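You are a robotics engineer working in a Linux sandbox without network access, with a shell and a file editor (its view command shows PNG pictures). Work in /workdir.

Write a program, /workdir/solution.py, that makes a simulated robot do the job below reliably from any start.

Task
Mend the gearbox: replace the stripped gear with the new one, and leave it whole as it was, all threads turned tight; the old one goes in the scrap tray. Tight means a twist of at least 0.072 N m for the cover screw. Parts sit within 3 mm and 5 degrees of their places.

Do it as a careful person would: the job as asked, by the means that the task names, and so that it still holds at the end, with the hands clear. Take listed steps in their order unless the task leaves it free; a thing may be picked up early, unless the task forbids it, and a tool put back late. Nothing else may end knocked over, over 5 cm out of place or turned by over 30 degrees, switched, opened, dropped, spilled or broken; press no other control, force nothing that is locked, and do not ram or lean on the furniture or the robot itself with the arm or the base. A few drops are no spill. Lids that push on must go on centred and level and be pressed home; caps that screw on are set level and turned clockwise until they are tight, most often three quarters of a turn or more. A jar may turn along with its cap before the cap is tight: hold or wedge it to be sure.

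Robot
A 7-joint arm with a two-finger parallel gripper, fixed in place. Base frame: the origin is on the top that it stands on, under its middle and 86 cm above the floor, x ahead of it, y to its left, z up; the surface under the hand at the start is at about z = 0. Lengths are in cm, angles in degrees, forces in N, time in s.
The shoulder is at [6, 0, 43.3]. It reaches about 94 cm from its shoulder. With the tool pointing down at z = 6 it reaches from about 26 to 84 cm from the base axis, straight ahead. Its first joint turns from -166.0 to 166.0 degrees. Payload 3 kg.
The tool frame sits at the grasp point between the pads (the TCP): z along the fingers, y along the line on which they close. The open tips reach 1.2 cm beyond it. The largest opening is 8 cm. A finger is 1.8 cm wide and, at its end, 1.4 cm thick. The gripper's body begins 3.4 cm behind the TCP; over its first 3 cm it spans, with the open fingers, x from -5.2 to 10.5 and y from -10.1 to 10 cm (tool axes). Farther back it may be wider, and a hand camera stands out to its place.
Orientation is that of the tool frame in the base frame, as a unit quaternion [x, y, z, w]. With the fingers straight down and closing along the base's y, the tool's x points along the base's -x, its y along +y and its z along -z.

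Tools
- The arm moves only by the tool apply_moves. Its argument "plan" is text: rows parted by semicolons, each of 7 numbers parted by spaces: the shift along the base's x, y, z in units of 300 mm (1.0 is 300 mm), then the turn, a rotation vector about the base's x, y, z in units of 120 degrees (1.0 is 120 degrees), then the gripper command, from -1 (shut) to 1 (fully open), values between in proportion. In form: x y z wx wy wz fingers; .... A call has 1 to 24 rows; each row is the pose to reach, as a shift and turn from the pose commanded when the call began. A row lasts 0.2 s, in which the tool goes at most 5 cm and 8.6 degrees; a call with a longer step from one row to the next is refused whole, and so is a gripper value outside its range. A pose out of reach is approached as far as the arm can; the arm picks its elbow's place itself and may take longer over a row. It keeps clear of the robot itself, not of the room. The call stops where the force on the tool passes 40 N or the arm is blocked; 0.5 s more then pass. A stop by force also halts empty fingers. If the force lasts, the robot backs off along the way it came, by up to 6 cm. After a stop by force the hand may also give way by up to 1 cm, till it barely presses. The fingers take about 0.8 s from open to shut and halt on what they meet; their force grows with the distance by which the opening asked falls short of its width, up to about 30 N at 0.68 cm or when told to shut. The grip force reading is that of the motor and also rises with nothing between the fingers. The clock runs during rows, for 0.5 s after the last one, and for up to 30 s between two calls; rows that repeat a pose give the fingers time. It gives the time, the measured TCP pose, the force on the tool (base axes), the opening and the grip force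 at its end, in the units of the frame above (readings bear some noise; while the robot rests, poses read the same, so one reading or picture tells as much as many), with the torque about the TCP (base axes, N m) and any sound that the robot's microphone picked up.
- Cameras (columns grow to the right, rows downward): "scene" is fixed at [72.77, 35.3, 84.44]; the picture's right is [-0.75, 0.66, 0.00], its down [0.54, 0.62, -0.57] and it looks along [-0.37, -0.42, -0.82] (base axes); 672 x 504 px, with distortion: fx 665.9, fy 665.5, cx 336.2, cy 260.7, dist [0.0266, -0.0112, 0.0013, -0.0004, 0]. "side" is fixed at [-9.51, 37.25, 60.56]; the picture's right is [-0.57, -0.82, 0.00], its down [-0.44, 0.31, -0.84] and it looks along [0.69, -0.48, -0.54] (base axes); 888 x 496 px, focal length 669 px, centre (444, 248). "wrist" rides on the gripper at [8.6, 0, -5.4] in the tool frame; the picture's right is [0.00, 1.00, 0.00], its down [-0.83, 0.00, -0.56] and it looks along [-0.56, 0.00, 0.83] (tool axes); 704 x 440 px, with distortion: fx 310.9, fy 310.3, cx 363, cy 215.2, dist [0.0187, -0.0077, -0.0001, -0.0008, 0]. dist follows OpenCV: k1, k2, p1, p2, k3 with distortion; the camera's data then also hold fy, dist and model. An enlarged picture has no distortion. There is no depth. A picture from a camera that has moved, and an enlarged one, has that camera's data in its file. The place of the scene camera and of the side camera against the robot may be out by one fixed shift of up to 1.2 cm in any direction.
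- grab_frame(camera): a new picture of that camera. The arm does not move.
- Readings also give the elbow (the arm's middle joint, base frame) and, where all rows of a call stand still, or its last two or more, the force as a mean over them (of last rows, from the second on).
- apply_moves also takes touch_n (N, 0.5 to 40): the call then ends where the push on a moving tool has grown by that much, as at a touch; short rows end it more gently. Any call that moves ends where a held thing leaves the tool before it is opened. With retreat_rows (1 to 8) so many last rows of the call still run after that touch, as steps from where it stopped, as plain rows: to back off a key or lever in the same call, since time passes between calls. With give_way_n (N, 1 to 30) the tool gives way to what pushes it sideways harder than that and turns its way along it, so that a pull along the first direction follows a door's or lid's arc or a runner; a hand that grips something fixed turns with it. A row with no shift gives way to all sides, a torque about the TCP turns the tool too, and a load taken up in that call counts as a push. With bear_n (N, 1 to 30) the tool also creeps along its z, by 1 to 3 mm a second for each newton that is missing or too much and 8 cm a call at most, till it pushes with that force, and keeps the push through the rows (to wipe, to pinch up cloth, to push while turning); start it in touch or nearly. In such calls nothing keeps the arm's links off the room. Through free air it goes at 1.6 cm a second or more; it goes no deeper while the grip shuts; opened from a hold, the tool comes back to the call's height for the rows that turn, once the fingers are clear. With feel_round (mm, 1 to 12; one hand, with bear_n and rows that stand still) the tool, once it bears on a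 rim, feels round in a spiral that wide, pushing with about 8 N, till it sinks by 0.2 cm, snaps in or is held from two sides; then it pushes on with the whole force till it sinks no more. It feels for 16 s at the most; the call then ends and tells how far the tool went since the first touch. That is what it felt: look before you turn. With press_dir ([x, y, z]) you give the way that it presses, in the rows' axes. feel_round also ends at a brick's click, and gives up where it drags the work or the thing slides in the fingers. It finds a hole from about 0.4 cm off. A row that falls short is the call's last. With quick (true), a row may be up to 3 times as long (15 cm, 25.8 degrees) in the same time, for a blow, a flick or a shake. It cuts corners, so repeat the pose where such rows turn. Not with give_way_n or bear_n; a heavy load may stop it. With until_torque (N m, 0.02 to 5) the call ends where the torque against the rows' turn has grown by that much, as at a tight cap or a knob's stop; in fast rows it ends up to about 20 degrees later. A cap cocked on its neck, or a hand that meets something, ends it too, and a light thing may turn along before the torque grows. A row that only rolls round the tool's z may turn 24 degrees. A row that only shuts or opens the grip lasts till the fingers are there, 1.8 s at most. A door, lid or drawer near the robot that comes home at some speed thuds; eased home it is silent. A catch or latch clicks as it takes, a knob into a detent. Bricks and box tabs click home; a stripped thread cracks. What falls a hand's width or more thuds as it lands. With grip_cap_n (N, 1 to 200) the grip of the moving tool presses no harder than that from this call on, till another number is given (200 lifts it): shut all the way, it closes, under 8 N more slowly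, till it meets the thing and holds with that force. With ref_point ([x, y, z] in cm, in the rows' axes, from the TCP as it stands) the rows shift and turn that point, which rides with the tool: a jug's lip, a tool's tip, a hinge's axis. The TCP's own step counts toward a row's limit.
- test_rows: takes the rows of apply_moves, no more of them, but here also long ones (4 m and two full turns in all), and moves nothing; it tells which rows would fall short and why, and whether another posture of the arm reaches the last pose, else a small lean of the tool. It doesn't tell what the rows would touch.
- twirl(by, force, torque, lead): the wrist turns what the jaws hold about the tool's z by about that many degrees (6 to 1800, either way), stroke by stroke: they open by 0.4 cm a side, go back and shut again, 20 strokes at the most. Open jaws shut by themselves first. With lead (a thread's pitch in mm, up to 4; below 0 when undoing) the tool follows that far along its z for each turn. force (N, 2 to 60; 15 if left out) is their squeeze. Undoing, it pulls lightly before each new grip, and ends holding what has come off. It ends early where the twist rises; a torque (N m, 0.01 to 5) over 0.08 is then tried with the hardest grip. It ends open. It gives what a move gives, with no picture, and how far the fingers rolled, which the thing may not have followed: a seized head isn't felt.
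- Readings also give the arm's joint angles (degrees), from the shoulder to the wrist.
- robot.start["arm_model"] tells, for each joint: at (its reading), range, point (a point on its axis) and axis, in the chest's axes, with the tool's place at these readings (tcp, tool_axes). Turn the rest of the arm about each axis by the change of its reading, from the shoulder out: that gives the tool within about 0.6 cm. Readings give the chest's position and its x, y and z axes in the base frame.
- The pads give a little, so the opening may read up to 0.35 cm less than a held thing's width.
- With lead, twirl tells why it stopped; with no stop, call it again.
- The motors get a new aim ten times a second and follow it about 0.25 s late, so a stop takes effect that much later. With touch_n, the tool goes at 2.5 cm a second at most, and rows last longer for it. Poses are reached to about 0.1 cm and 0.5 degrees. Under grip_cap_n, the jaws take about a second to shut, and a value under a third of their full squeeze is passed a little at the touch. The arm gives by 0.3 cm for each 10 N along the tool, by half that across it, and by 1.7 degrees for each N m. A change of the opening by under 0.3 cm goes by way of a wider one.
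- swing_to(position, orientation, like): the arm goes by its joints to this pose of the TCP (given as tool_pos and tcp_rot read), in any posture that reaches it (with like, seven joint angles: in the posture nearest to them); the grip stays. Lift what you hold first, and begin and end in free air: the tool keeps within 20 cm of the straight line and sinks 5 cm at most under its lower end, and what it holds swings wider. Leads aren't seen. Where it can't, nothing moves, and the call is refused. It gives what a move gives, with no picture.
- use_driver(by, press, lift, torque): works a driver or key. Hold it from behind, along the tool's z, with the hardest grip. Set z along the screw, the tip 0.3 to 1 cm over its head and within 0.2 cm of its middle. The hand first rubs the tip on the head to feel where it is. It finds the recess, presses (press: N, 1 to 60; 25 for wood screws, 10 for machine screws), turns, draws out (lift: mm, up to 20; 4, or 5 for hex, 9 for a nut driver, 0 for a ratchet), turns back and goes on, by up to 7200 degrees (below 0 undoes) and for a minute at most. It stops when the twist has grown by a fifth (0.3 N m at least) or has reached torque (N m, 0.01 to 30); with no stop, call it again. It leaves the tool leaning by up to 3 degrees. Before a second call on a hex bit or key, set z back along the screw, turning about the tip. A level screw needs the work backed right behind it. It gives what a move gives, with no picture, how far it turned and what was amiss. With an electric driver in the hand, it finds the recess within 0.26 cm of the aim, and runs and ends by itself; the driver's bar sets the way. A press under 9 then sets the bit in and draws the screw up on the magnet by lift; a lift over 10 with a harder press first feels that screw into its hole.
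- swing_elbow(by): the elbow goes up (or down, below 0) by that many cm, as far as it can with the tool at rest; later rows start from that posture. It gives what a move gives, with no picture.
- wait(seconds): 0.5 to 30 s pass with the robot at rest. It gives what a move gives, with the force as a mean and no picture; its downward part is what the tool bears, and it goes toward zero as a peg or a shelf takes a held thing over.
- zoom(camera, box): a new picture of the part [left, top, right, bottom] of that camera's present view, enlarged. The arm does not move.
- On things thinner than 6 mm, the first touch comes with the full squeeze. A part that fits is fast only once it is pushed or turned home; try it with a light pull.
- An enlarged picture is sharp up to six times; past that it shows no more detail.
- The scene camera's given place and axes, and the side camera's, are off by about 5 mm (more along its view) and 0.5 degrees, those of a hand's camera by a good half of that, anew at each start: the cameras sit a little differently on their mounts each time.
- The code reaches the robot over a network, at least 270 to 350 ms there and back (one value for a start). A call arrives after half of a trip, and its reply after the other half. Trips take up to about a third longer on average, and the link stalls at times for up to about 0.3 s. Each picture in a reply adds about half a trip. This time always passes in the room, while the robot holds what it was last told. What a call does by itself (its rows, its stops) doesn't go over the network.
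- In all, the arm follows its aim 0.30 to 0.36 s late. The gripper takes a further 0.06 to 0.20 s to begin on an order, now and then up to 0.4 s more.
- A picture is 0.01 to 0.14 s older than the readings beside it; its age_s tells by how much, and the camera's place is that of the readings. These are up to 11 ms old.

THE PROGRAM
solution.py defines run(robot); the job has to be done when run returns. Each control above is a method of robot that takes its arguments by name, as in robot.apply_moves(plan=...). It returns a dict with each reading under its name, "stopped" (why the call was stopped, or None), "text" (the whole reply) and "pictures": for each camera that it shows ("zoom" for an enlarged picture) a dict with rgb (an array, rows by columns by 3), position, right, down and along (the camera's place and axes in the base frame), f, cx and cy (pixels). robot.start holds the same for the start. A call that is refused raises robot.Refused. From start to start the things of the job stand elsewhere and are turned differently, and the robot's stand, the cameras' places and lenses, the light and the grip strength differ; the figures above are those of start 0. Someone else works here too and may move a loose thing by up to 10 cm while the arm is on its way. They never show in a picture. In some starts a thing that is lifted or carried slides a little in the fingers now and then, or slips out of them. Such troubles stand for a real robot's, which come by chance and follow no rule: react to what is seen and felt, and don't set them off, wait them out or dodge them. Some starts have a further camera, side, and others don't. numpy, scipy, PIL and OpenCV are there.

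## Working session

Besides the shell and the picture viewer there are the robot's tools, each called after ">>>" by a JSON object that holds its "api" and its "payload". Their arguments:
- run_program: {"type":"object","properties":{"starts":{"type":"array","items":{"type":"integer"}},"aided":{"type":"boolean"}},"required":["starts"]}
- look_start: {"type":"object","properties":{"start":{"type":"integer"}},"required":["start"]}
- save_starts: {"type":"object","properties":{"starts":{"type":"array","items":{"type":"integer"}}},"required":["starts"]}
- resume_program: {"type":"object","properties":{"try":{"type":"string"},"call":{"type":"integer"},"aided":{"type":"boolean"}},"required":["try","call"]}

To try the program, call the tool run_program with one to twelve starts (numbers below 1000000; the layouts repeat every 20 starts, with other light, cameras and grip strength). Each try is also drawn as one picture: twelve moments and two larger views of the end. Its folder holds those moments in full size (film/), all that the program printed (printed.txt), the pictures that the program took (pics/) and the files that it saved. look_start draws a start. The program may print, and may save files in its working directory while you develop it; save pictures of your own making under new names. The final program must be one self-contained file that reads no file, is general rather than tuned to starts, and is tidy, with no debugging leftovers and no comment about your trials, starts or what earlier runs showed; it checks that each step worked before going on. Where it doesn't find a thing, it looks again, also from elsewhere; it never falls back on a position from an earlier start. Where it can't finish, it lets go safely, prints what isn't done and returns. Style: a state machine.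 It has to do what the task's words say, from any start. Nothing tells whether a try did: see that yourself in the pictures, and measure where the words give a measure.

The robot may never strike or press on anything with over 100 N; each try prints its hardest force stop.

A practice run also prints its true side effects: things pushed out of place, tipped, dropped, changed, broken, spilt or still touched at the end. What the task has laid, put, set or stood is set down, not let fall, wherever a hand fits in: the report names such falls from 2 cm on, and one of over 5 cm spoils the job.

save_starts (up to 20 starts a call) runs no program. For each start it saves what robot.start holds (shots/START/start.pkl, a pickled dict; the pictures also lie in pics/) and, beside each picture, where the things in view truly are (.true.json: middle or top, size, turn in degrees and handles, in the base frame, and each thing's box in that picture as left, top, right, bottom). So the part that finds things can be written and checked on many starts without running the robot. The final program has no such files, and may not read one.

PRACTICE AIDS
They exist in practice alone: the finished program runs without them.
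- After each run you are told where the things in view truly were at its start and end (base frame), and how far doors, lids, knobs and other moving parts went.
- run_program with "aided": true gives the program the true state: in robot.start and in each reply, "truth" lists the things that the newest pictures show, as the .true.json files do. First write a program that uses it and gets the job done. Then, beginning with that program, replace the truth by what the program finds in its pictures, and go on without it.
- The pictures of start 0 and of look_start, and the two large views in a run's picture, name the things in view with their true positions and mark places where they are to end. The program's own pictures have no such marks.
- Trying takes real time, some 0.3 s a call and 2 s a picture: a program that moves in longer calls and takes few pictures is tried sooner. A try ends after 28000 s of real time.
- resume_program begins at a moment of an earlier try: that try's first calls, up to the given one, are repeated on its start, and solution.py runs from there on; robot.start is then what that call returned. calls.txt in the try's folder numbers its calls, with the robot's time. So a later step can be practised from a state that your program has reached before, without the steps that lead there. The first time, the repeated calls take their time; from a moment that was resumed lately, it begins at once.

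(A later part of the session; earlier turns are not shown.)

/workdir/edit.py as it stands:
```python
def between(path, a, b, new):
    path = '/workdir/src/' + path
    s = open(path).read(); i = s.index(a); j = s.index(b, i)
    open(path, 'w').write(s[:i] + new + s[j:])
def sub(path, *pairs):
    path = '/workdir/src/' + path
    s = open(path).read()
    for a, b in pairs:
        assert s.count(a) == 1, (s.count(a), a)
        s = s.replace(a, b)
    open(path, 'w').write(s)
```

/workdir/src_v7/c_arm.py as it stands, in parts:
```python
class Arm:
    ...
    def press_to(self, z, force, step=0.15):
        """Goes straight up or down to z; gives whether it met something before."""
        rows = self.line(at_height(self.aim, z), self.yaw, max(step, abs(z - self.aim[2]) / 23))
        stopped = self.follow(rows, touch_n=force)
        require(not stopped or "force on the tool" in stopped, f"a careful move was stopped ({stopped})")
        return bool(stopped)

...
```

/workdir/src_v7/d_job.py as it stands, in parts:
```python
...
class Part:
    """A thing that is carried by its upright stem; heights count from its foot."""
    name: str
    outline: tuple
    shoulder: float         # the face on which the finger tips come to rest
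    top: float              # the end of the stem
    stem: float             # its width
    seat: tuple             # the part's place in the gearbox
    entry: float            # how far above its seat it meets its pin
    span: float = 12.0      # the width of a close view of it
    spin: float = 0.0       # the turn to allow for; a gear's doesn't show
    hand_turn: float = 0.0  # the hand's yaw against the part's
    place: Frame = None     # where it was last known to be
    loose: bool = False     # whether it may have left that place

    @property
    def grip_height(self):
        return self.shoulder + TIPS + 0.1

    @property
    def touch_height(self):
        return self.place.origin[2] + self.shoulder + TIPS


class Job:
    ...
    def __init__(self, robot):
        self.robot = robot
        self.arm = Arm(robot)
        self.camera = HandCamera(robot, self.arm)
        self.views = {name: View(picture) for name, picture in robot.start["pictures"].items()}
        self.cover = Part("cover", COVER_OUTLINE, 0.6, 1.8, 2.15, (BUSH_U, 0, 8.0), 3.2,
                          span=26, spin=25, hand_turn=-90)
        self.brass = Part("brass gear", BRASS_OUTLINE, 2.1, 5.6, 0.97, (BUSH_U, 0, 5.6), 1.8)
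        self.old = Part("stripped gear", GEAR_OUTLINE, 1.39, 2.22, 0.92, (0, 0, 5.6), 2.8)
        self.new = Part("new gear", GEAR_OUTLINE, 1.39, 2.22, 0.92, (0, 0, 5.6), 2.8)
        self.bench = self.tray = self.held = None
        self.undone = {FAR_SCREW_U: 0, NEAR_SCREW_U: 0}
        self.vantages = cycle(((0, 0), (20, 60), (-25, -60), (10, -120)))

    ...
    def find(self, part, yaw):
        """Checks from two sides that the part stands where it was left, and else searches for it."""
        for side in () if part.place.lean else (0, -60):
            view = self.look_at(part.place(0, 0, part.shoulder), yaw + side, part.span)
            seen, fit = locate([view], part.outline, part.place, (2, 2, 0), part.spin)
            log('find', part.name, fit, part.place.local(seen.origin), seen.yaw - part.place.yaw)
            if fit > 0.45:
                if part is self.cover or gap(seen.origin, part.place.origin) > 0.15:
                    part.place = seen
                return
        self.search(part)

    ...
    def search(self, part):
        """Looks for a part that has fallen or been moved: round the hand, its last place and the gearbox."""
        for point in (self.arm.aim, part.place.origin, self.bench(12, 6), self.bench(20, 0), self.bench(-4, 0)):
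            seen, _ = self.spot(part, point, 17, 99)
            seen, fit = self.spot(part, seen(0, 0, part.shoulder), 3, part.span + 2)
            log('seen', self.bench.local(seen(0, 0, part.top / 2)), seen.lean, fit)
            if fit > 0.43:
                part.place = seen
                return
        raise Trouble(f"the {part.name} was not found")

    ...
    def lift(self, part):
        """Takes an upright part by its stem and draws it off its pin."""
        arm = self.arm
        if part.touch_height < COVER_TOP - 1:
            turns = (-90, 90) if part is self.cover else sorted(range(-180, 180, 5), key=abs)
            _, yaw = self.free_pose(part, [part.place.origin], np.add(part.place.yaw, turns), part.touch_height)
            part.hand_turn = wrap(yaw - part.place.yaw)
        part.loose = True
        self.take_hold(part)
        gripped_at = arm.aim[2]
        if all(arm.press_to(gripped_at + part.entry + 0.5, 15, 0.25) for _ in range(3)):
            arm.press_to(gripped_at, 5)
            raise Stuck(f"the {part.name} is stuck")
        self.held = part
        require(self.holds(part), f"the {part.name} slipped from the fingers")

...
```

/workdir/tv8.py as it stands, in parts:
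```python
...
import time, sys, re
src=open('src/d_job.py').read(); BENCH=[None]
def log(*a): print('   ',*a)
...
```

```bash
cd /workdir && python3 - <<'EOF'
from edit import *
sub('d_job.py',('''    spin: float = 0.0  ''','''    fit: float = 0.43       # the fit to a picture above which it counts as seen
    spin: float = 0.0  '''),
('span=26, spin=25','span=26, fit=0.34, spin=25'),
('''            if fit > 0.45:
                if part is self.cover''','''            if fit > part.fit:
                if part is self.cover'''),
('            if fit > 0.43:\n','            if fit > part.fit:\n'),
('''            arm.press_to(gripped_at, 5)
''','''            arm.press_to(gripped_at, 5)
            part.loose = False
'''))
EOF
grep -n "^== " runs/046_start2028/log.txt | head -6; grep -n -E "^ *23[6-9]|^ *24[0-3]" runs/046_start2028/calls.txt | cut -c1-100; grep -E "^  23[6-9]|^  24[0-3]" runs/046_start2028/log.txt | cut -c1-60
```

```text
1:== find the gearbox call 0
12:== undo the far screw call 9
114:== undo the near screw call 91
219:== lift the cover call 174
301:== lift the cover call 240
395:== lift the cover call 315
236:236 454.9 s apply_moves
237:237 457.2 s apply_moves
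238:238 458.8 s apply_moves
239:239 460.3 s apply_moves
240:240 461.9 s apply_moves
241:241 463.2 s apply_moves
242:242 468.4 s apply_moves
243:243 468.7 s zoom
  236 454.9 apply {'touch_n': 5} [-7.28  0.   10.51] y53 j7 
  237 457.2 apply {'touch_n': 3} [-7.28  0.05 10.05] y53 j7 
  238 458.8 apply  [-7.35  0.   10.05] y53 j7 -139 el33 F [-
  239 460.3 apply  [-7.34  0.1  13.46] y53 j7 -132 el24 F [-
  240 461.9 apply  [-7.33  0.09 13.46] y53 j7 -132 el24 F [-
  241 463.2 apply  [-7.31  0.07 14.54] y53 j7 -128 el20 F [-
  242 468.4 apply  [-3.16 -0.   14.44] y-90 j7 19 el25 F [-0
  243 zoom {'camera': 'wrist'}
```

```bash
cd /workdir && cat mk.sh && cat clean.py && wc -l src/*.py
```

```text
#!/bin/bash
# mk.sh [RESUME tuple] [STOP state] [experiment file] -> dev solution.py
cd /workdir; cat src/[a-e]_*.py > solution.py; echo -e "\nRESUME=${1:-None}\nSTOP=${2:-None}" >> solution.py; cat src/z_dev.py $3 >> solution.py; python3 -m py_compile solution.py
# builds the clean solution.py from src (drops development lines)
import re,glob
text=''.join(open(f).read().rstrip('\n')+'\n\n\n' for f in sorted(glob.glob('/workdir/src/[a-e]_*.py'))).rstrip('\n')+'\n'
text=''.join(l for l in text.splitlines(True) if not re.match(r'\s*(log|probe)\(',l))
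text=text.replace("seen, fit = locate([view], part.outline, guess, (0, 0, slack), part.spin)","seen, _ = locate([view], part.outline, guess, (0, 0, slack), part.spin)")
open('/workdir/solution.py','w').write(text)
print(len(text.splitlines()),'lines; long:',[i+1 for i,l in enumerate(text.splitlines()) if len(l)>120])
  127 src/a_head.py
  268 src/b_vision.py
  211 src/c_arm.py
  507 src/d_job.py
   55 src/e_run.py
   76 src/z_dev.py
 1244 total
```

```bash
cd /workdir && cat src/a_head.py src/b_vision.py
```

```text
"""Mends the gearbox: the stripped gear goes to the scrap tray and the new one takes its place.

Lengths are in cm, angles in degrees, forces in N and torques in N m. The bench frame has its
origin on the table under the gearbox's middle pin, u towards the parts mat and v to the left.
"""
from dataclasses import dataclass
from functools import partial
from itertools import cycle, product

import cv2
import numpy as np
from scipy.ndimage import map_coordinates
from scipy.optimize import differential_evolution, least_squares, minimize
from scipy.spatial.transform import Rotation

UP = np.array([0.0, 0.0, 1.0])
RED, BLUE, GOLD = [1, -2, 1], [-1, 0, 1], [-0.5, 1.5, -1]

# The robot.
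FINGERS_DOWN = np.diag([-1.0, 1.0, -1.0])
TIPS = 1.22                 # the finger tips' reach beyond the TCP
HAND = np.array([(x, y, 0) for x in np.linspace(-5.2, 10.5, 12) for y in np.linspace(-10.1, 10.1, 13)
                 if x < 3.6 or abs(y) < 5.1])
WRIST_MIDDLE = -45.0        # the middle of joint 7's range
WRIST_SHARE = 0.85          # the part of a roll that joint 7 takes
ELBOW_LEAN = 25.0
TRAVEL = 14.5               # the TCP's height at which a held part clears the gearbox

# The bench. A mark is a level circle: u, v, z and radius.
MAT_U = 22.6
MAT_HALF = (7.7, 8.7)
MAT_TOP = 0.4
BUSH_U = -3.12
BLACK_GEAR_U = 2.8
FAR_SCREW_U, NEAR_SCREW_U = 7.3, -7.3
COVER_TOP = 8.6
HEAD_TOP = 9.0              # of a screw that is home
GEAR_PEG = (19.0, 4.5, MAT_TOP)
SPARE_PEG = (26.2, 4.5, MAT_TOP)
COVER_REST = (19.5, -5.4, 1.8)
FREE_SPOT = (13.0, 13.0, 0.0)
LEAN_YAW = 110.0            # the direction in which the hand has room and reach to lean at that spot
TRAY_FLOOR = 0.4
TRAY_ROOM = (5.4, 3.9)      # half its inner length and width
BENCH_MARKS = ([(u, v, 0.69, 0.37) for u in (-9.02, 9.2) for v in (-3.51, 3.51)]
               + [(MAT_U + u, v, 0.53, 0.29) for u in (-6.9, 6.9) for v in (-7.9, 7.9)]
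               + [(MAT_U + u, -0.8, 1.85, 0.28) for u in (-2, 2)] + [(BUSH_U, 0, 9.8, 1.08)])
TIGHT = 0.08                # the twist asked for, with a margin


class Trouble(Exception):
    """A step did not go as planned."""


class Stuck(Trouble):
    """A part does not come away."""


def turn(degrees):
    return Rotation.from_rotvec(UP * degrees, degrees=True).as_matrix()


def wrap(degrees, period=360.0):
    return (degrees + period / 2) % period - period / 2


def heading(vector):
    return np.degrees(np.arctan2(vector[1], vector[0]))


def at_height(point, z):
    return np.array([point[0], point[1], z], float)


def gap(first, second):
    """The distance between two points, seen from above."""
    return np.hypot(first[0] - second[0], first[1] - second[1])


def steps(reach, step):
    count = int(np.ceil(reach / step))
    return np.arange(-count, count + 1) * reach / max(count, 1)


def grid(reach, step):
    return np.stack(np.meshgrid(*(steps(half, step) for half in reach)), -1).reshape(-1, 3)


def circle(radius, z, step=15):
    return np.array([turn(angle) @ [radius, 0, z] for angle in range(0, 361, step)])


def require(condition, complaint):
    if not condition:
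        raise Trouble(complaint)


# The parts' shapes, from the middle of their foot. A solid is its corners and whether it is golden.
GEAR_OUTLINE = circle(2.2, 1.39), circle(0.2, 2.22)
BRASS_OUTLINE = circle(2.5, 2.1), circle(0.5, 5.6)
COVER_OUTLINE = (circle(1.13, 1.8), circle(0.55, 1.8),
                 *(np.linspace((-4.7, v, z), (10.9, v, z), 16) for v in (-2.3, 2.3) for z in (0, 0.6)))
BRASS_SOLIDS = [(np.r_[circle(radius, low), circle(radius, high)], golden)
                for radius, low, high, golden in ((0.35, 0, 1.6, 1), (2.45, 1.6, 2.1, 1), (0.5, 2.1, 5.6, 0))]


@dataclass
class Frame:
    """A place, a yaw and a lean towards that yaw."""
    origin: np.ndarray
    yaw: float
    lean: float = 0.0

    @property
    def axes(self):
        return Rotation.from_euler("yz", [self.lean, self.yaw], degrees=True).as_matrix()

    def __call__(self, u, v, z=0.0):
        return self.origin + self.axes @ [u, v, z]

    def local(self, points):
        return (points - self.origin) @ self.axes

    def shifted(self, u, v, z):
        return Frame(self(u, v, z), self.yaw)


def edge_field(image, blur):
    """The edges as complex numbers: the size, up to 1, is their strength, the angle twice that of their normal."""
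    image = cv2.GaussianBlur(image, (0, 0), blur)
    slope = cv2.Sobel(image, cv2.CV_32F, 1, 0) + 1j * cv2.Sobel(image, cv2.CV_32F, 0, 1)
    return (slope ** 2).sum(-1) / (np.linalg.norm(slope, axis=-1) + 0.25 / blur) ** 2


class View:
    """A picture with its camera; error is the camera's shift and turn on its mount."""

    def __init__(self, picture, error=np.zeros(6)):
        self.picture = picture
        self.colour = np.log(picture["rgb"].astype(np.float32) + 12)
        self.correct(error)

    def correct(self, error):
        axes = np.array([self.picture[name] for name in ("right", "down", "along")]).T
        self.position = self.picture["position"] + axes @ error[:3]
        self.axes = axes @ Rotation.from_rotvec(error[3:], degrees=True).as_matrix()

    def project(self, points):
        seen = (points - self.position) @ self.axes
        middle = [self.picture["cx"], self.picture["cy"]]
        return middle + self.picture["f"] * seen[..., :2] / np.maximum(seen[..., 2:], 0.01)

    def shows(self, point):
        pixel = self.project(point)
        return np.all((pixel > 10) & (pixel < np.array(self.colour.shape[1::-1]) - 10))

    def from_above(self, centre, pixels, step):
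        """The level plane through centre in log colour, x along the rows, and which of it is in view."""
        line = np.arange(-pixels, pixels + 1) * step
        points = centre + np.stack(np.broadcast_arrays(line[None], line[:, None], 0.0), -1)
        where = np.clip(self.project(points), -9, 9999).astype(np.float32)
        inside = np.all((where >= 0) & (where <= np.array(self.colour.shape[1::-1]) - 1), -1)
        return cv2.remap(self.colour, where, None, cv2.INTER_CUBIC, borderMode=cv2.BORDER_REPLICATE), inside

    def tint(self, image, weights):
        """A mix of the log colours, counted from the picture's usual one."""
        return image @ weights - np.median(self.colour @ weights)

    def ring_map(self, centre, radius, pixels, step):
        """How well a level circle fits the picture's edges at each place round centre, from 0 to 1."""
        half = int(radius / step) + 5
        blur = max(1.2, 0.045 * radius / step)
        image, inside = self.from_above(centre, pixels + half, step)
        edges = inside * edge_field(image, blur)
        line = np.arange(-half, half + 1)
        offset = line[None] + 1j * line[:, None]
        weight = np.exp(-0.5 * ((abs(offset) - radius / step) / 1.2) ** 2)
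        ring = weight / weight.sum() * np.exp(2j * np.angle(offset))
        return sum(cv2.matchTemplate(part(edges).astype("f"), part(ring).astype("f"), cv2.TM_CCORR)
                   for part in (np.real, np.imag))

    def ring(self, centre, radius, reach):
        """The middle of the best circle near centre, and its fit."""
        step = max(0.015, radius / 60)
        pixels = int(reach / step) + 2
        fit = self.ring_map(centre, radius, pixels, step)
        row, column = np.add(np.unravel_index(fit[1:-1, 1:-1].argmax(), np.subtract(fit.shape, 2)), 1)
        shift = [np.clip((a - c) / min(2 * (a - 2 * b + c), -1e-9), -1, 1)
                 for a, b, c in (fit[row, column - 1:column + 2], fit[row - 1:row + 2, column])]
        return centre + step * np.array([column + shift[0] - pixels, row + shift[1] - pixels, 0]), fit[row, column]

    def match(self, marks, guess, reach, spin=0.0):
        """The frame near guess in which the marks (u, v, z, radius) fit best, and their mean fit."""
        step = 0.03 if reach < 3 else 0.05
        pixels = int(reach / step)
        arm = max(np.hypot(u, v) for u, v, _, _ in marks)
        margin = int(arm * min(2, np.radians(spin)) / step) + 1
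        maps = [self.ring_map(guess(*mark[:3]), mark[3], pixels + margin, step) for mark in marks]
        best = guess, -1.0
        for angle in steps(spin, np.degrees(1.5 * step / arm)):
            frame, total = Frame(guess.origin, guess.yaw + angle), 0
            for mark, fit in zip(marks, maps):
                column, row, _ = np.rint((frame(*mark[:3]) - guess(*mark[:3])) / step).astype(int) + margin
                total = total + fit[row:row + 2 * pixels + 1, column:column + 2 * pixels + 1] / len(marks)
            if total.max() > best[1]:
                best = Frame(peak(total, guess.origin, step), frame.yaw), total.max()
        return best

    def edges(self, blur, point):
        """The picture's edge field, smoothed over this many cm at the point's distance."""
        blur *= self.picture["f"] / max(5.0, (point - self.position) @ self.axes[:, 2])
        field = edge_field(self.colour, blur)
        return cv2.GaussianBlur(np.dstack([field.real, field.imag]).astype("f"), (0, 0), 0.6 * blur)

    def line_fit(self, edges, line, origins):
        """How well the line runs along the edges, from each of the origins."""
        if len(origins) > 20000:
            return np.concatenate([self.line_fit(edges, line, half) for half in np.array_split(origins, 2)])
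        pixels = self.project(origins[:, None] + line) @ [1, 1j]
        along = np.diff(pixels)
        middles = pixels[:, 1:] - along / 2
        seen = cv2.remap(edges, np.dstack([middles.real, middles.imag]).astype("f"), None, cv2.INTER_LINEAR) @ [1, 1j]
        return -(seen * along.conj() ** 2 / (abs(along) ** 2 + 1e-6)).real.mean(1)


def locate(views, outline, guess, reach, spin=0.0, allowed=None):
    """The frame within reach (x, y, z) and spin of guess in which the outline fits the views best, and the fit."""
    arm = np.linalg.norm((np.vstack(outline) @ guess.axes.T)[:, :2], axis=1).max()
    for step, blur in ((0.2, 0.15), (0.08, 0.1), (0.02, 0.08)):
        fields = [(view, view.edges(blur, guess.origin)) for view in views]
        origins = guess.origin + grid(reach, step)
        origins = origins[allowed(origins)] if allowed else origins
        if not len(origins):
            return guess, 0.0
        best, swing = (guess, -1.0), np.degrees(2 * step / arm)
        for angle in steps(spin, swing):
            lines = [line @ (turn(angle) @ guess.axes).T for line in outline]
            fits = np.mean([view.line_fit(edges, line, origins) for view, edges in fields for line in lines], 0)
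            if fits.max() > best[1]:
                best = Frame(origins[fits.argmax()], guess.yaw + angle, guess.lean), fits.max()
        guess, reach, spin, allowed = best[0], np.minimum(reach, step), min(spin, swing), None
    return best


def peak(scores, centre, step):
    row, column = np.subtract(np.unravel_index(scores.argmax(), scores.shape), len(scores) // 2)
    return centre + step * np.array([column, row, 0])


def match_patches(patches, centre, step, yaws):
    """The frame in which all rectangles (shade map, u, v, half length, half width) fit best, and the fit."""
    half = int(max(np.hypot(abs(u) + length, abs(v) + width) + 4 for _, u, v, length, width in patches) / step)
    line = np.arange(-half, half + 1) * step
    best = None, -1.0
    for yaw in yaws:
        local = (line[None] + 1j * line[:, None]) * np.exp(-1j * np.radians(yaw))
        total = 1
        for shade, u, v, length, width in patches:
            outside = np.maximum(abs(local.real - u) - length, abs(local.imag - v) - width)
            body, band = outside <= 0, (outside > 0) & (outside < 2.5)
            shape = (body / body.sum() - band / band.sum()).astype("f")
            fit = cv2.filter2D(shade.astype("f"), -1, shape, borderType=cv2.BORDER_CONSTANT)
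            total = total * np.maximum(fit, 0) ** (1 / len(patches))
        if total.max() > best[1]:
            best = Frame(peak(total, at_height(centre, 0), step), float(yaw)), total.max()
    return best


def spot_bench(views):
    """The bench frame, roughly, from the dark mat, the blue base, the white and the brass gear; and the fit."""
    step, pixels, shades, count = 0.7, 130, 0, 1
    for view in views:
        (low, inside), (middle, _), (high, _) = (view.from_above(z * UP, pixels, step) for z in (0.4, 1.8, 8.0))
        dark = cv2.morphologyEx(low.mean(-1), cv2.MORPH_BLACKHAT, np.ones((31, 31), np.uint8)) / 0.5
        blue = (view.tint(low, BLUE) - 0.15) / 0.2
        white = cv2.morphologyEx(middle.mean(-1), cv2.MORPH_TOPHAT, np.ones((9, 9), np.uint8)) / 0.7
        gold = (view.tint(high, GOLD) - 0.15) / 0.3
        shades = shades + inside * np.clip([dark, blue, white, gold], 0, 1)
        count = count + inside
    boxes = (MAT_U, 0, *MAT_HALF), (0, 0, 9.9, 4.3), (*GEAR_PEG[:2], 1.8, 1.8), (BUSH_U, 0, 2, 2)
    patches = [(shade / count, *box) for shade, box in zip(shades, boxes)]
    return match_patches(patches, np.zeros(3), step, range(-180, 180, 3))


def spot_tray(view, centre, reach):
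    """The red tray's frame and the fit."""
    step = 0.25
    image, inside = view.from_above(at_height(centre, 1.4), int(reach / step), step)
    red = inside * np.clip((view.tint(image, RED) - 0.15) / 0.15, 0, 1)
    return match_patches([(red, 0, 0, 6.3, 4.8)], centre, step, range(-90, 90, 3))


def spot_brass(views, centre, reach):
    """The brass gear's frame, whichever way it lies, and how well its shape covers the golden parts of the views."""
    shades = [np.clip((view.tint(view.colour, GOLD)[::2, ::2] - 0.2) / 0.15, 0, 1).astype("f") for view in views]

    def pose(numbers):
        """From the middle of the disc, the yaw and the lean."""
        return Frame(Frame(numbers[:3], *numbers[3:])(0, 0, -1.85), *numbers[3:])

    def misfit(numbers):
        frame, fits = pose(numbers), []
        solids = [(frame.origin + corners @ frame.axes.T, golden) for corners, golden in BRASS_SOLIDS]
        for view, shade in zip(views, shades):
            shape = np.zeros(shade.shape, np.uint8)
            for corners, golden in solids[::1 if frame.local(view.position)[2] > 1.85 else -1]:
                cv2.fillConvexPoly(shape, cv2.convexHull(np.rint(view.project(corners) / 2).astype(np.int32)), golden)
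            band = cv2.dilate(shape, np.ones((11, 11))) - shape
            fits.append(cv2.mean(shade, shape)[0] - cv2.mean(shade, band)[0])
        sunk = -min(corners[:, 2].min() for corners, _ in solids)
        return max(0, 0.2 * sunk) - np.mean(fits)

    points = at_height(centre, 5) + grid((reach, reach, 4), 0.4)
    votes = sum(map_coordinates(cv2.blur(shade, (21, 21)), view.project(points).T[::-1] / 2, order=0)
                for view, shade in zip(views, shades))
    likely, found = points[np.argsort(-votes)[:800:16]], []
    for leans in ((0, 45), (45, 90), (90, 130)):
        bounds = [*zip(points.min(0), points.max(0)), (-270, 270), leans]
        seeds = np.c_[likely, np.random.default_rng(0).uniform(*np.transpose(bounds[3:]), (len(likely), 2))]
        best = differential_evolution(misfit, bounds, maxiter=60, init=seeds, seed=0, polish=False)
        found.append((pose(best.x), -best.fun))
    return max(found, key=lambda pair: pair[1])


def spot_gear(views, centres):
    """The frame of a white gear, either way up, that has its upper face near one of the centres; and the fit."""
    def face(numbers):
        """From the middle of the face and its lean towards x and y."""
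        return Frame(numbers[:3], heading(numbers[3:]), 20 * np.hypot(*numbers[3:]))

    def fit(line, frame, origins):
        return np.mean([view.line_fit(edges, line @ frame.axes.T, origins) for view, edges in fields], 0)

    def misfit(numbers, lines=(circle(2.17, 0), circle(0.2, 0.9))):
        frame = face(numbers)
        fits = [fit(line, frame, frame.origin[None])[0] for line in lines]
        return max(0, frame.lean - 45) / 50 - np.average(fits, weights=(3, 1))

    fields, seeds = [(view, view.edges(0.15, centres.mean(0))) for view in views], []
    for lean in (np.zeros(2), *circle(1.4, 0)[:-1:3, :2]):
        fits = fit(circle(2.17, 0), face(np.r_[0, 0, 0, lean]), centres)
        seeds.append(np.r_[centres[fits.argmax()], lean])
    for blur in (0.15, 0.07):
        fields = [(view, view.edges(blur, centres.mean(0))) for view in views]
        seeds = [minimize(misfit, seed, method="Nelder-Mead",
                          options={"initial_simplex": seed + 2 * blur * np.eye(6, 5), "maxfev": 250}).x
                 for seed in seeds]
    best = min(seeds, key=misfit)
    upper = face(best)
    return Frame(upper(0, 0, -1.39), upper.yaw, upper.lean), -misfit(best)


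def shows_pinion(view, guess):
    """Whether the stem of a level white gear has the ripple of the pinion's 14 teeth; the hub is smooth."""
    gear, _ = locate([view], GEAR_OUTLINE, guess, (0.4, 0.4, 0))
    ring = view.project(gear.origin + circle(0.57, 2.22, 4)[1:])
    shade = map_coordinates(view.colour.mean(-1), ring.T[::-1], order=1)
    log('ripple', np.linalg.norm(np.fft.rfft(shade, norm="forward")[12:17]))
    return np.linalg.norm(np.fft.rfft(shade, norm="forward")[12:17]) > 0.04


def calibrate(views, bench):
    """The bench frame and the hand camera's error, from the bench's marks in several views."""
    unknown = np.r_[bench.origin[:2], bench.yaw, np.zeros(6)]
    spread = np.array([0.5, 0.5, 0.5, 0.3, 0.3, 0.3])

    def apply(unknown):
        for view in views:
            view.correct(unknown[3:])
        return Frame(at_height(unknown, 0), unknown[2])

    def misfit(unknown):
        frame = apply(unknown)
        return np.concatenate([view.project(frame(*mark[:3])) - pixel for view, mark, pixel in sightings]
                              + [0.5 * unknown[3:] / spread])

    for reach, spin, scale in ((2.5, 6.0, 3.0), (0.3, 0.5, 1.0), (0.1, 0.0, 0.7)):
        bench, sightings = apply(unknown), []
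        for view in views:
            marks = [mark for mark in BENCH_MARKS if view.shows(bench(*mark[:3]))]
            if len(marks) < 2:
                continue
            frame, _ = view.match(marks, bench, reach, spin)
            for mark in marks:
                middle, fit = view.ring(frame(*mark[:3]), mark[3], min(0.5, 0.1 + 0.3 * reach))
                if fit > 0.2:
                    sightings.append((view, mark, view.project(middle)))
        require(len(sightings) >= 8, "too few of the bench's marks were seen")
        solution = least_squares(misfit, unknown, loss="cauchy", f_scale=scale)
        unknown = solution.x
    agreed = np.linalg.norm(solution.fun[:-6].reshape(-1, 2), axis=1) < 2.0
    require(agreed.sum() >= 8, "the views of the bench disagree")
    return apply(unknown), unknown[3:]
```

```bash
cd /workdir && cat src/c_arm.py src/e_run.py
```

```text
class Arm:
    """Moves of the tool, given as absolute positions and yaws; it is upright unless it is told to lean."""

    def __init__(self, robot):
        self.robot = robot
        self.model = robot.start["arm_model"]
        self.reading = robot.start
        self.shoulder = np.add(self.model["point"][1], self.reading["chest position"])
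        self.opening = self.width
        self.yaw = self.lean = 0.0
        self.take_measured_aim()

    @property
    def position(self):
        return np.array(self.reading["tool_pos"], float)

    @property
    def height(self):
        return self.reading["tool_pos"][2]

    @property
    def axes(self):
        return Rotation.from_quat(self.reading["tcp_rot"]).as_matrix()

    @property
    def width(self):
        return self.reading["gripper_width"]

    def take_measured_aim(self):
        self.aim, self.aim_axes = self.position, self.axes
        self.yaw += wrap(heading(-self.axes[:, 0]) - self.yaw)

    def axes_at(self, yaw):
        return Frame(self.aim, yaw, self.lean).axes @ FINGERS_DOWN

    def plan(self, rows):
        """Rows of (position, yaw, opening) as the robot takes them."""
        lines = []
        for position, yaw, opening in rows:
            spin = Rotation.from_matrix(self.axes_at(yaw) @ self.aim_axes.T).as_rotvec(degrees=True)
            if abs(spin[2] - (yaw - self.yaw)) > 180:
                spin *= 1 - 360 / np.linalg.norm(spin)
            numbers = [*(position - self.aim) / 30, *spin / 120, np.clip(opening / 4 - 1, -1, 1)]
            lines.append(" ".join(f"{number:.5f}" for number in numbers))
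        return ";".join(lines)

    def follow(self, rows, **options):
        """Runs the rows; gives why they stopped, or an empty text."""
        self.reading = self.robot.apply_moves(plan=self.plan(rows), **options)
        short = any(key.startswith("out of reach") for key in self.reading)
        stopped = self.reading["stopped"] or ("out of reach" if short else "")
        goal, yaw, self.opening = rows[-1]
        if "as was asked" in stopped:
            way = (goal - self.aim) / np.linalg.norm(goal - self.aim)
            self.aim = self.aim + way * (way @ (self.position - self.aim))
        elif stopped or "bear_n" in options:
            self.yaw = (self.yaw + yaw) / 2
            self.take_measured_aim()
        else:
            self.aim, self.yaw, self.aim_axes = np.array(goal, float), yaw, self.axes_at(yaw)
        return stopped

    def reaches(self, *poses):
        """Whether the tool can go through these poses (position, yaw)."""
        reply = self.robot.test_rows(plan=self.plan([(*pose, self.opening) for pose in poses]))
        return "would fall short" not in reply

    def line(self, goal, yaw, step):
        count = int(max(1, np.ceil(np.linalg.norm(goal - self.aim) / step), np.ceil(abs(yaw - self.yaw) / 7.5)))
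        return [(self.aim + (goal - self.aim) * part, self.yaw + (yaw - self.yaw) * part, self.opening)
                for part in np.arange(1, count + 1) / count]

    def move(self, goal, yaw=None, step=3.0):
        """Goes straight through free air."""
        rows = self.line(goal, self.yaw if yaw is None else yaw, step)
        rows.append(rows[-1])
        for first in range(0, len(rows), 24):
            stopped = self.follow(rows[first:first + 24])
            require(not stopped, f"a move was stopped ({stopped})")
        if np.linalg.norm(self.reading["force"]) < 2.0:
            self.aim += 0.3 * (self.position - self.aim)

    def move_to_height(self, z):
        self.move(at_height(self.aim, z), step=2.0)

    def settle(self, goal, across=0.05, upright=1.0):
        """Goes to the goal and corrects till the measured position is this close to it."""
        error = np.zeros(3)
        for _ in range(4):
            self.move(goal + 0.4 * error)
            error = goal - self.position
            if gap(goal, self.position) <= across and abs(error[2]) <= upright:
                return

    def press_to(self, z, force, step=0.15):
        """Goes straight up or down to z; gives whether it met something before."""
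        rows = self.line(at_height(self.aim, z), self.yaw, max(step, abs(z - self.aim[2]) / 23))
        stopped = self.follow(rows, touch_n=force)
        require(not stopped or "force on the tool" in stopped, f"a careful move was stopped ({stopped})")
        return bool(stopped)

    def feel_in(self):
        """Bears lightly on what is below and feels round for the way in; gives whether it found that."""
        return "it sank" in self.follow([(self.aim, self.yaw, self.opening)] * 3, bear_n=4, feel_round=3)

    def roll(self, by, climb=0.0, **options):
        """Turns about the tool's own axis; gives why it stopped, or an empty text."""
        count = int(max(1, np.ceil(abs(by) / 22)))
        return self.follow([(self.aim + UP * climb * part, self.yaw + by * part, self.opening)
                            for part in np.arange(1, count + 1) / count], **options)

    def turn_to(self, yaw):
        while abs(yaw - self.yaw) > 1:
            stopped = self.roll(np.clip(yaw - self.yaw, -260, 260))
            require(not stopped, f"a turn of the hand was stopped ({stopped})")

    def lean_to(self, lean):
        """Leans the tool about the line on which the fingers close."""
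        while abs(lean - self.lean) > 0.01:
            self.lean += np.clip(lean - self.lean, -6, 6)
            stopped = self.follow([(self.aim, self.yaw, self.opening)])
            require(not stopped, f"a lean of the hand was stopped ({stopped})")

    def yaw_for_wrist(self, angle):
        """The yaw at which joint 7 has about this angle."""
        return self.yaw + (self.reading["joint angles"][6] - angle) / WRIST_SHARE

    def easy_yaw(self, yaw):
        """The same direction, by the turn that keeps joint 7 nearest to its middle."""
        middle = self.yaw_for_wrist(WRIST_MIDDLE)
        return middle + wrap(yaw - middle)

    def jaws(self, opening):
        self.follow([(self.aim, self.yaw, opening)] * 2)

    def chain(self, angles):
        """The tool's position and axes and the joints' places at these joint angles."""
        axes, origin, joints = np.eye(3), np.array(self.reading["chest position"], float), []
        for angle, at, point, axis in zip(angles, self.model["at"], self.model["point"], self.model["axis"]):
            joints.append(origin + axes @ point)
            step = Rotation.from_rotvec((angle - at) * np.array(axis), degrees=True).as_matrix()
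            origin = origin + axes @ (point - step @ point)
            axes = axes @ step
        return origin + axes @ self.model["tcp"], axes @ np.array(self.model["tool_axes"]).T, joints

    def elbow_lean(self, angles):
        joints = self.chain(angles)[2]
        reach, elbow = joints[5] - joints[0], joints[3] - joints[0]
        left = np.cross(UP, reach)
        over = np.cross(reach, left)
        return np.degrees(np.arctan2(elbow @ left / np.linalg.norm(left), elbow @ over / np.linalg.norm(over)))

    def swing(self, *angles):
        position, axes, _ = self.chain(angles)
        self.reading = self.robot.swing_to(position=position.tolist(), like=[float(angle) for angle in angles],
                                           orientation=Rotation.from_matrix(axes).as_quat().tolist())
        self.take_measured_aim()

    def reach_over(self, direction):
        """Stretches the arm back and over its shoulder, which frees it from behind the post on its stand."""
        bearing, _, twist = self.reading["joint angles"][:3]
        for angles in ((bearing, -70, twist, 60), (bearing, -70, twist / 2, 60), (bearing, -70, 0, 60),
                       (direction, -35, 0, 60), (direction, -25, 0, 105)):
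            self.swing(*angles, 0, 45, 0)

    def face(self, direction, wrist_angle=0):
        """Draws the hand in, high and upright, with the elbow up and the arm pointing in this direction."""
        if self.height < 24:
            self.follow(self.line(at_height(self.aim, 24), self.yaw, 2.0))
        ready = direction, -20, 0, 150, 0, 50, wrist_angle
        try:
            self.swing(*ready)
        except self.robot.Refused:
            self.reach_over(direction)
            self.swing(*ready)

    def take_posture(self, position, yaw):
        """Swings to a pose with the elbow leaning to the left, clear of the singular postures."""
        axes = self.axes_at(yaw)

        def misfit(angles):
            at, at_axes, _ = self.chain(angles)
            return np.r_[at - position, 30 * Rotation.from_matrix(at_axes @ axes.T).as_rotvec(),
                         0.1 * (self.elbow_lean(angles) - ELBOW_LEAN)]

        guess = [heading(position - self.shoulder) + 50, 30, -40, 130, 50, 30, WRIST_MIDDLE]
        low, high = np.array(self.model["range"]).T
        self.swing(*least_squares(misfit, np.clip(guess, low + 1, high - 1), bounds=(low, high)).x)


class HandCamera:
    """Enlarged pictures from the camera on the hand."""

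    def __init__(self, robot, arm):
        self.robot, self.arm = robot, arm
        self.view = View(robot.start["pictures"]["wrist"])
        self.mount = (self.view.position - arm.position) @ arm.axes, arm.axes.T @ self.view.axes
        self.error = np.zeros(6)

    def look(self, point, span):
        """A view of about this width round the point."""
        view, arm = self.view, self.arm
        view.position, view.axes = arm.position + arm.axes @ self.mount[0], arm.axes @ self.mount[1]
        size = np.array(view.colour.shape[1::-1])
        depth = max(1.0, (point - view.position) @ view.axes[:, 2])
        half = size / 2 * np.clip(view.picture["f"] * span / depth / size[0], 1 / 6, 1)
        middle = np.clip(view.project(point), half, size - half)
        box = [int(edge) for edge in (*(middle - half), *(middle + half))]
        return View(self.robot.zoom(camera="wrist", box=box)["pictures"]["zoom"], self.error)


def states(job):
    """Each state's action, the state that follows it, and the one that follows trouble in it."""
    return {
        "find the gearbox": (job.survey, "undo the far screw", "look around"),
        "look around": (job.look_around, "find the gearbox", "look around"),
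        "undo the far screw": (partial(job.undo_screw, FAR_SCREW_U), "undo the near screw", "undo the far screw"),
        "undo the near screw": (partial(job.undo_screw, NEAR_SCREW_U), "lift the cover", "undo the near screw"),
        "lift the cover": (job.lift_cover, "lay the cover aside", "lift the cover"),
        "lay the cover aside": (partial(job.lay_aside, COVER_REST), "lift the brass gear", "lift the cover"),
        "lift the brass gear": (partial(job.pick, job.brass), "park the brass gear", "lift the brass gear"),
        "park the brass gear": (job.park_brass, "lift the stripped gear", "lift the brass gear"),
        "lift the stripped gear": (partial(job.pick, job.old), "scrap the stripped gear", "lift the stripped gear"),
        "scrap the stripped gear": (job.scrap, "fetch the new gear", "lift the stripped gear"),
        "fetch the new gear": (partial(job.pick, job.new), "fit the new gear", "fetch the new gear"),
        "fit the new gear": (job.fit_gear, "fetch the brass gear", "fetch the new gear"),
        "fetch the brass gear": (partial(job.pick, job.brass), "fit the brass gear", "fetch the brass gear"),
        "fit the brass gear": (job.fit_gear, "fetch the cover", "fetch the brass gear"),
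        "fetch the cover": (partial(job.pick, job.cover), "fit the cover", "fetch the cover"),
        "fit the cover": (job.fit_cover, "tighten the far screw", "fetch the cover"),
        "tighten the far screw": (partial(job.tighten_screw, FAR_SCREW_U), "tighten the near screw",
                                  "tighten the far screw"),
        "tighten the near screw": (partial(job.tighten_screw, NEAR_SCREW_U), "done", "tighten the near screw"),
    }


def attempt(robot, action):
    """Runs the action; prints why if it fails, and gives whether it worked."""
    try:
        action()
    except (Trouble, robot.Refused) as trouble:
        print(f"Trouble: {trouble}.")
        return False
    return True


def run(robot):
    job = Job(robot)
    table = states(job)
    troubles = dict.fromkeys(table, 0)
    state = "find the gearbox"
    while state != "done" and troubles[state] < 5:
        action, after_success, after_trouble = table[state]
        if attempt(robot, action):
            state = after_success
        else:
            troubles[state] += 1
            if not attempt(robot, job.recover):
                attempt(robot, job.recover)
            state = after_trouble
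    attempt(robot, job.withdraw)
    if state == "done":
        print("The gearbox is mended.")
    else:
        steps = list(table)
        print("Not done:", ", ".join(steps[steps.index(state):]) + ".")
```

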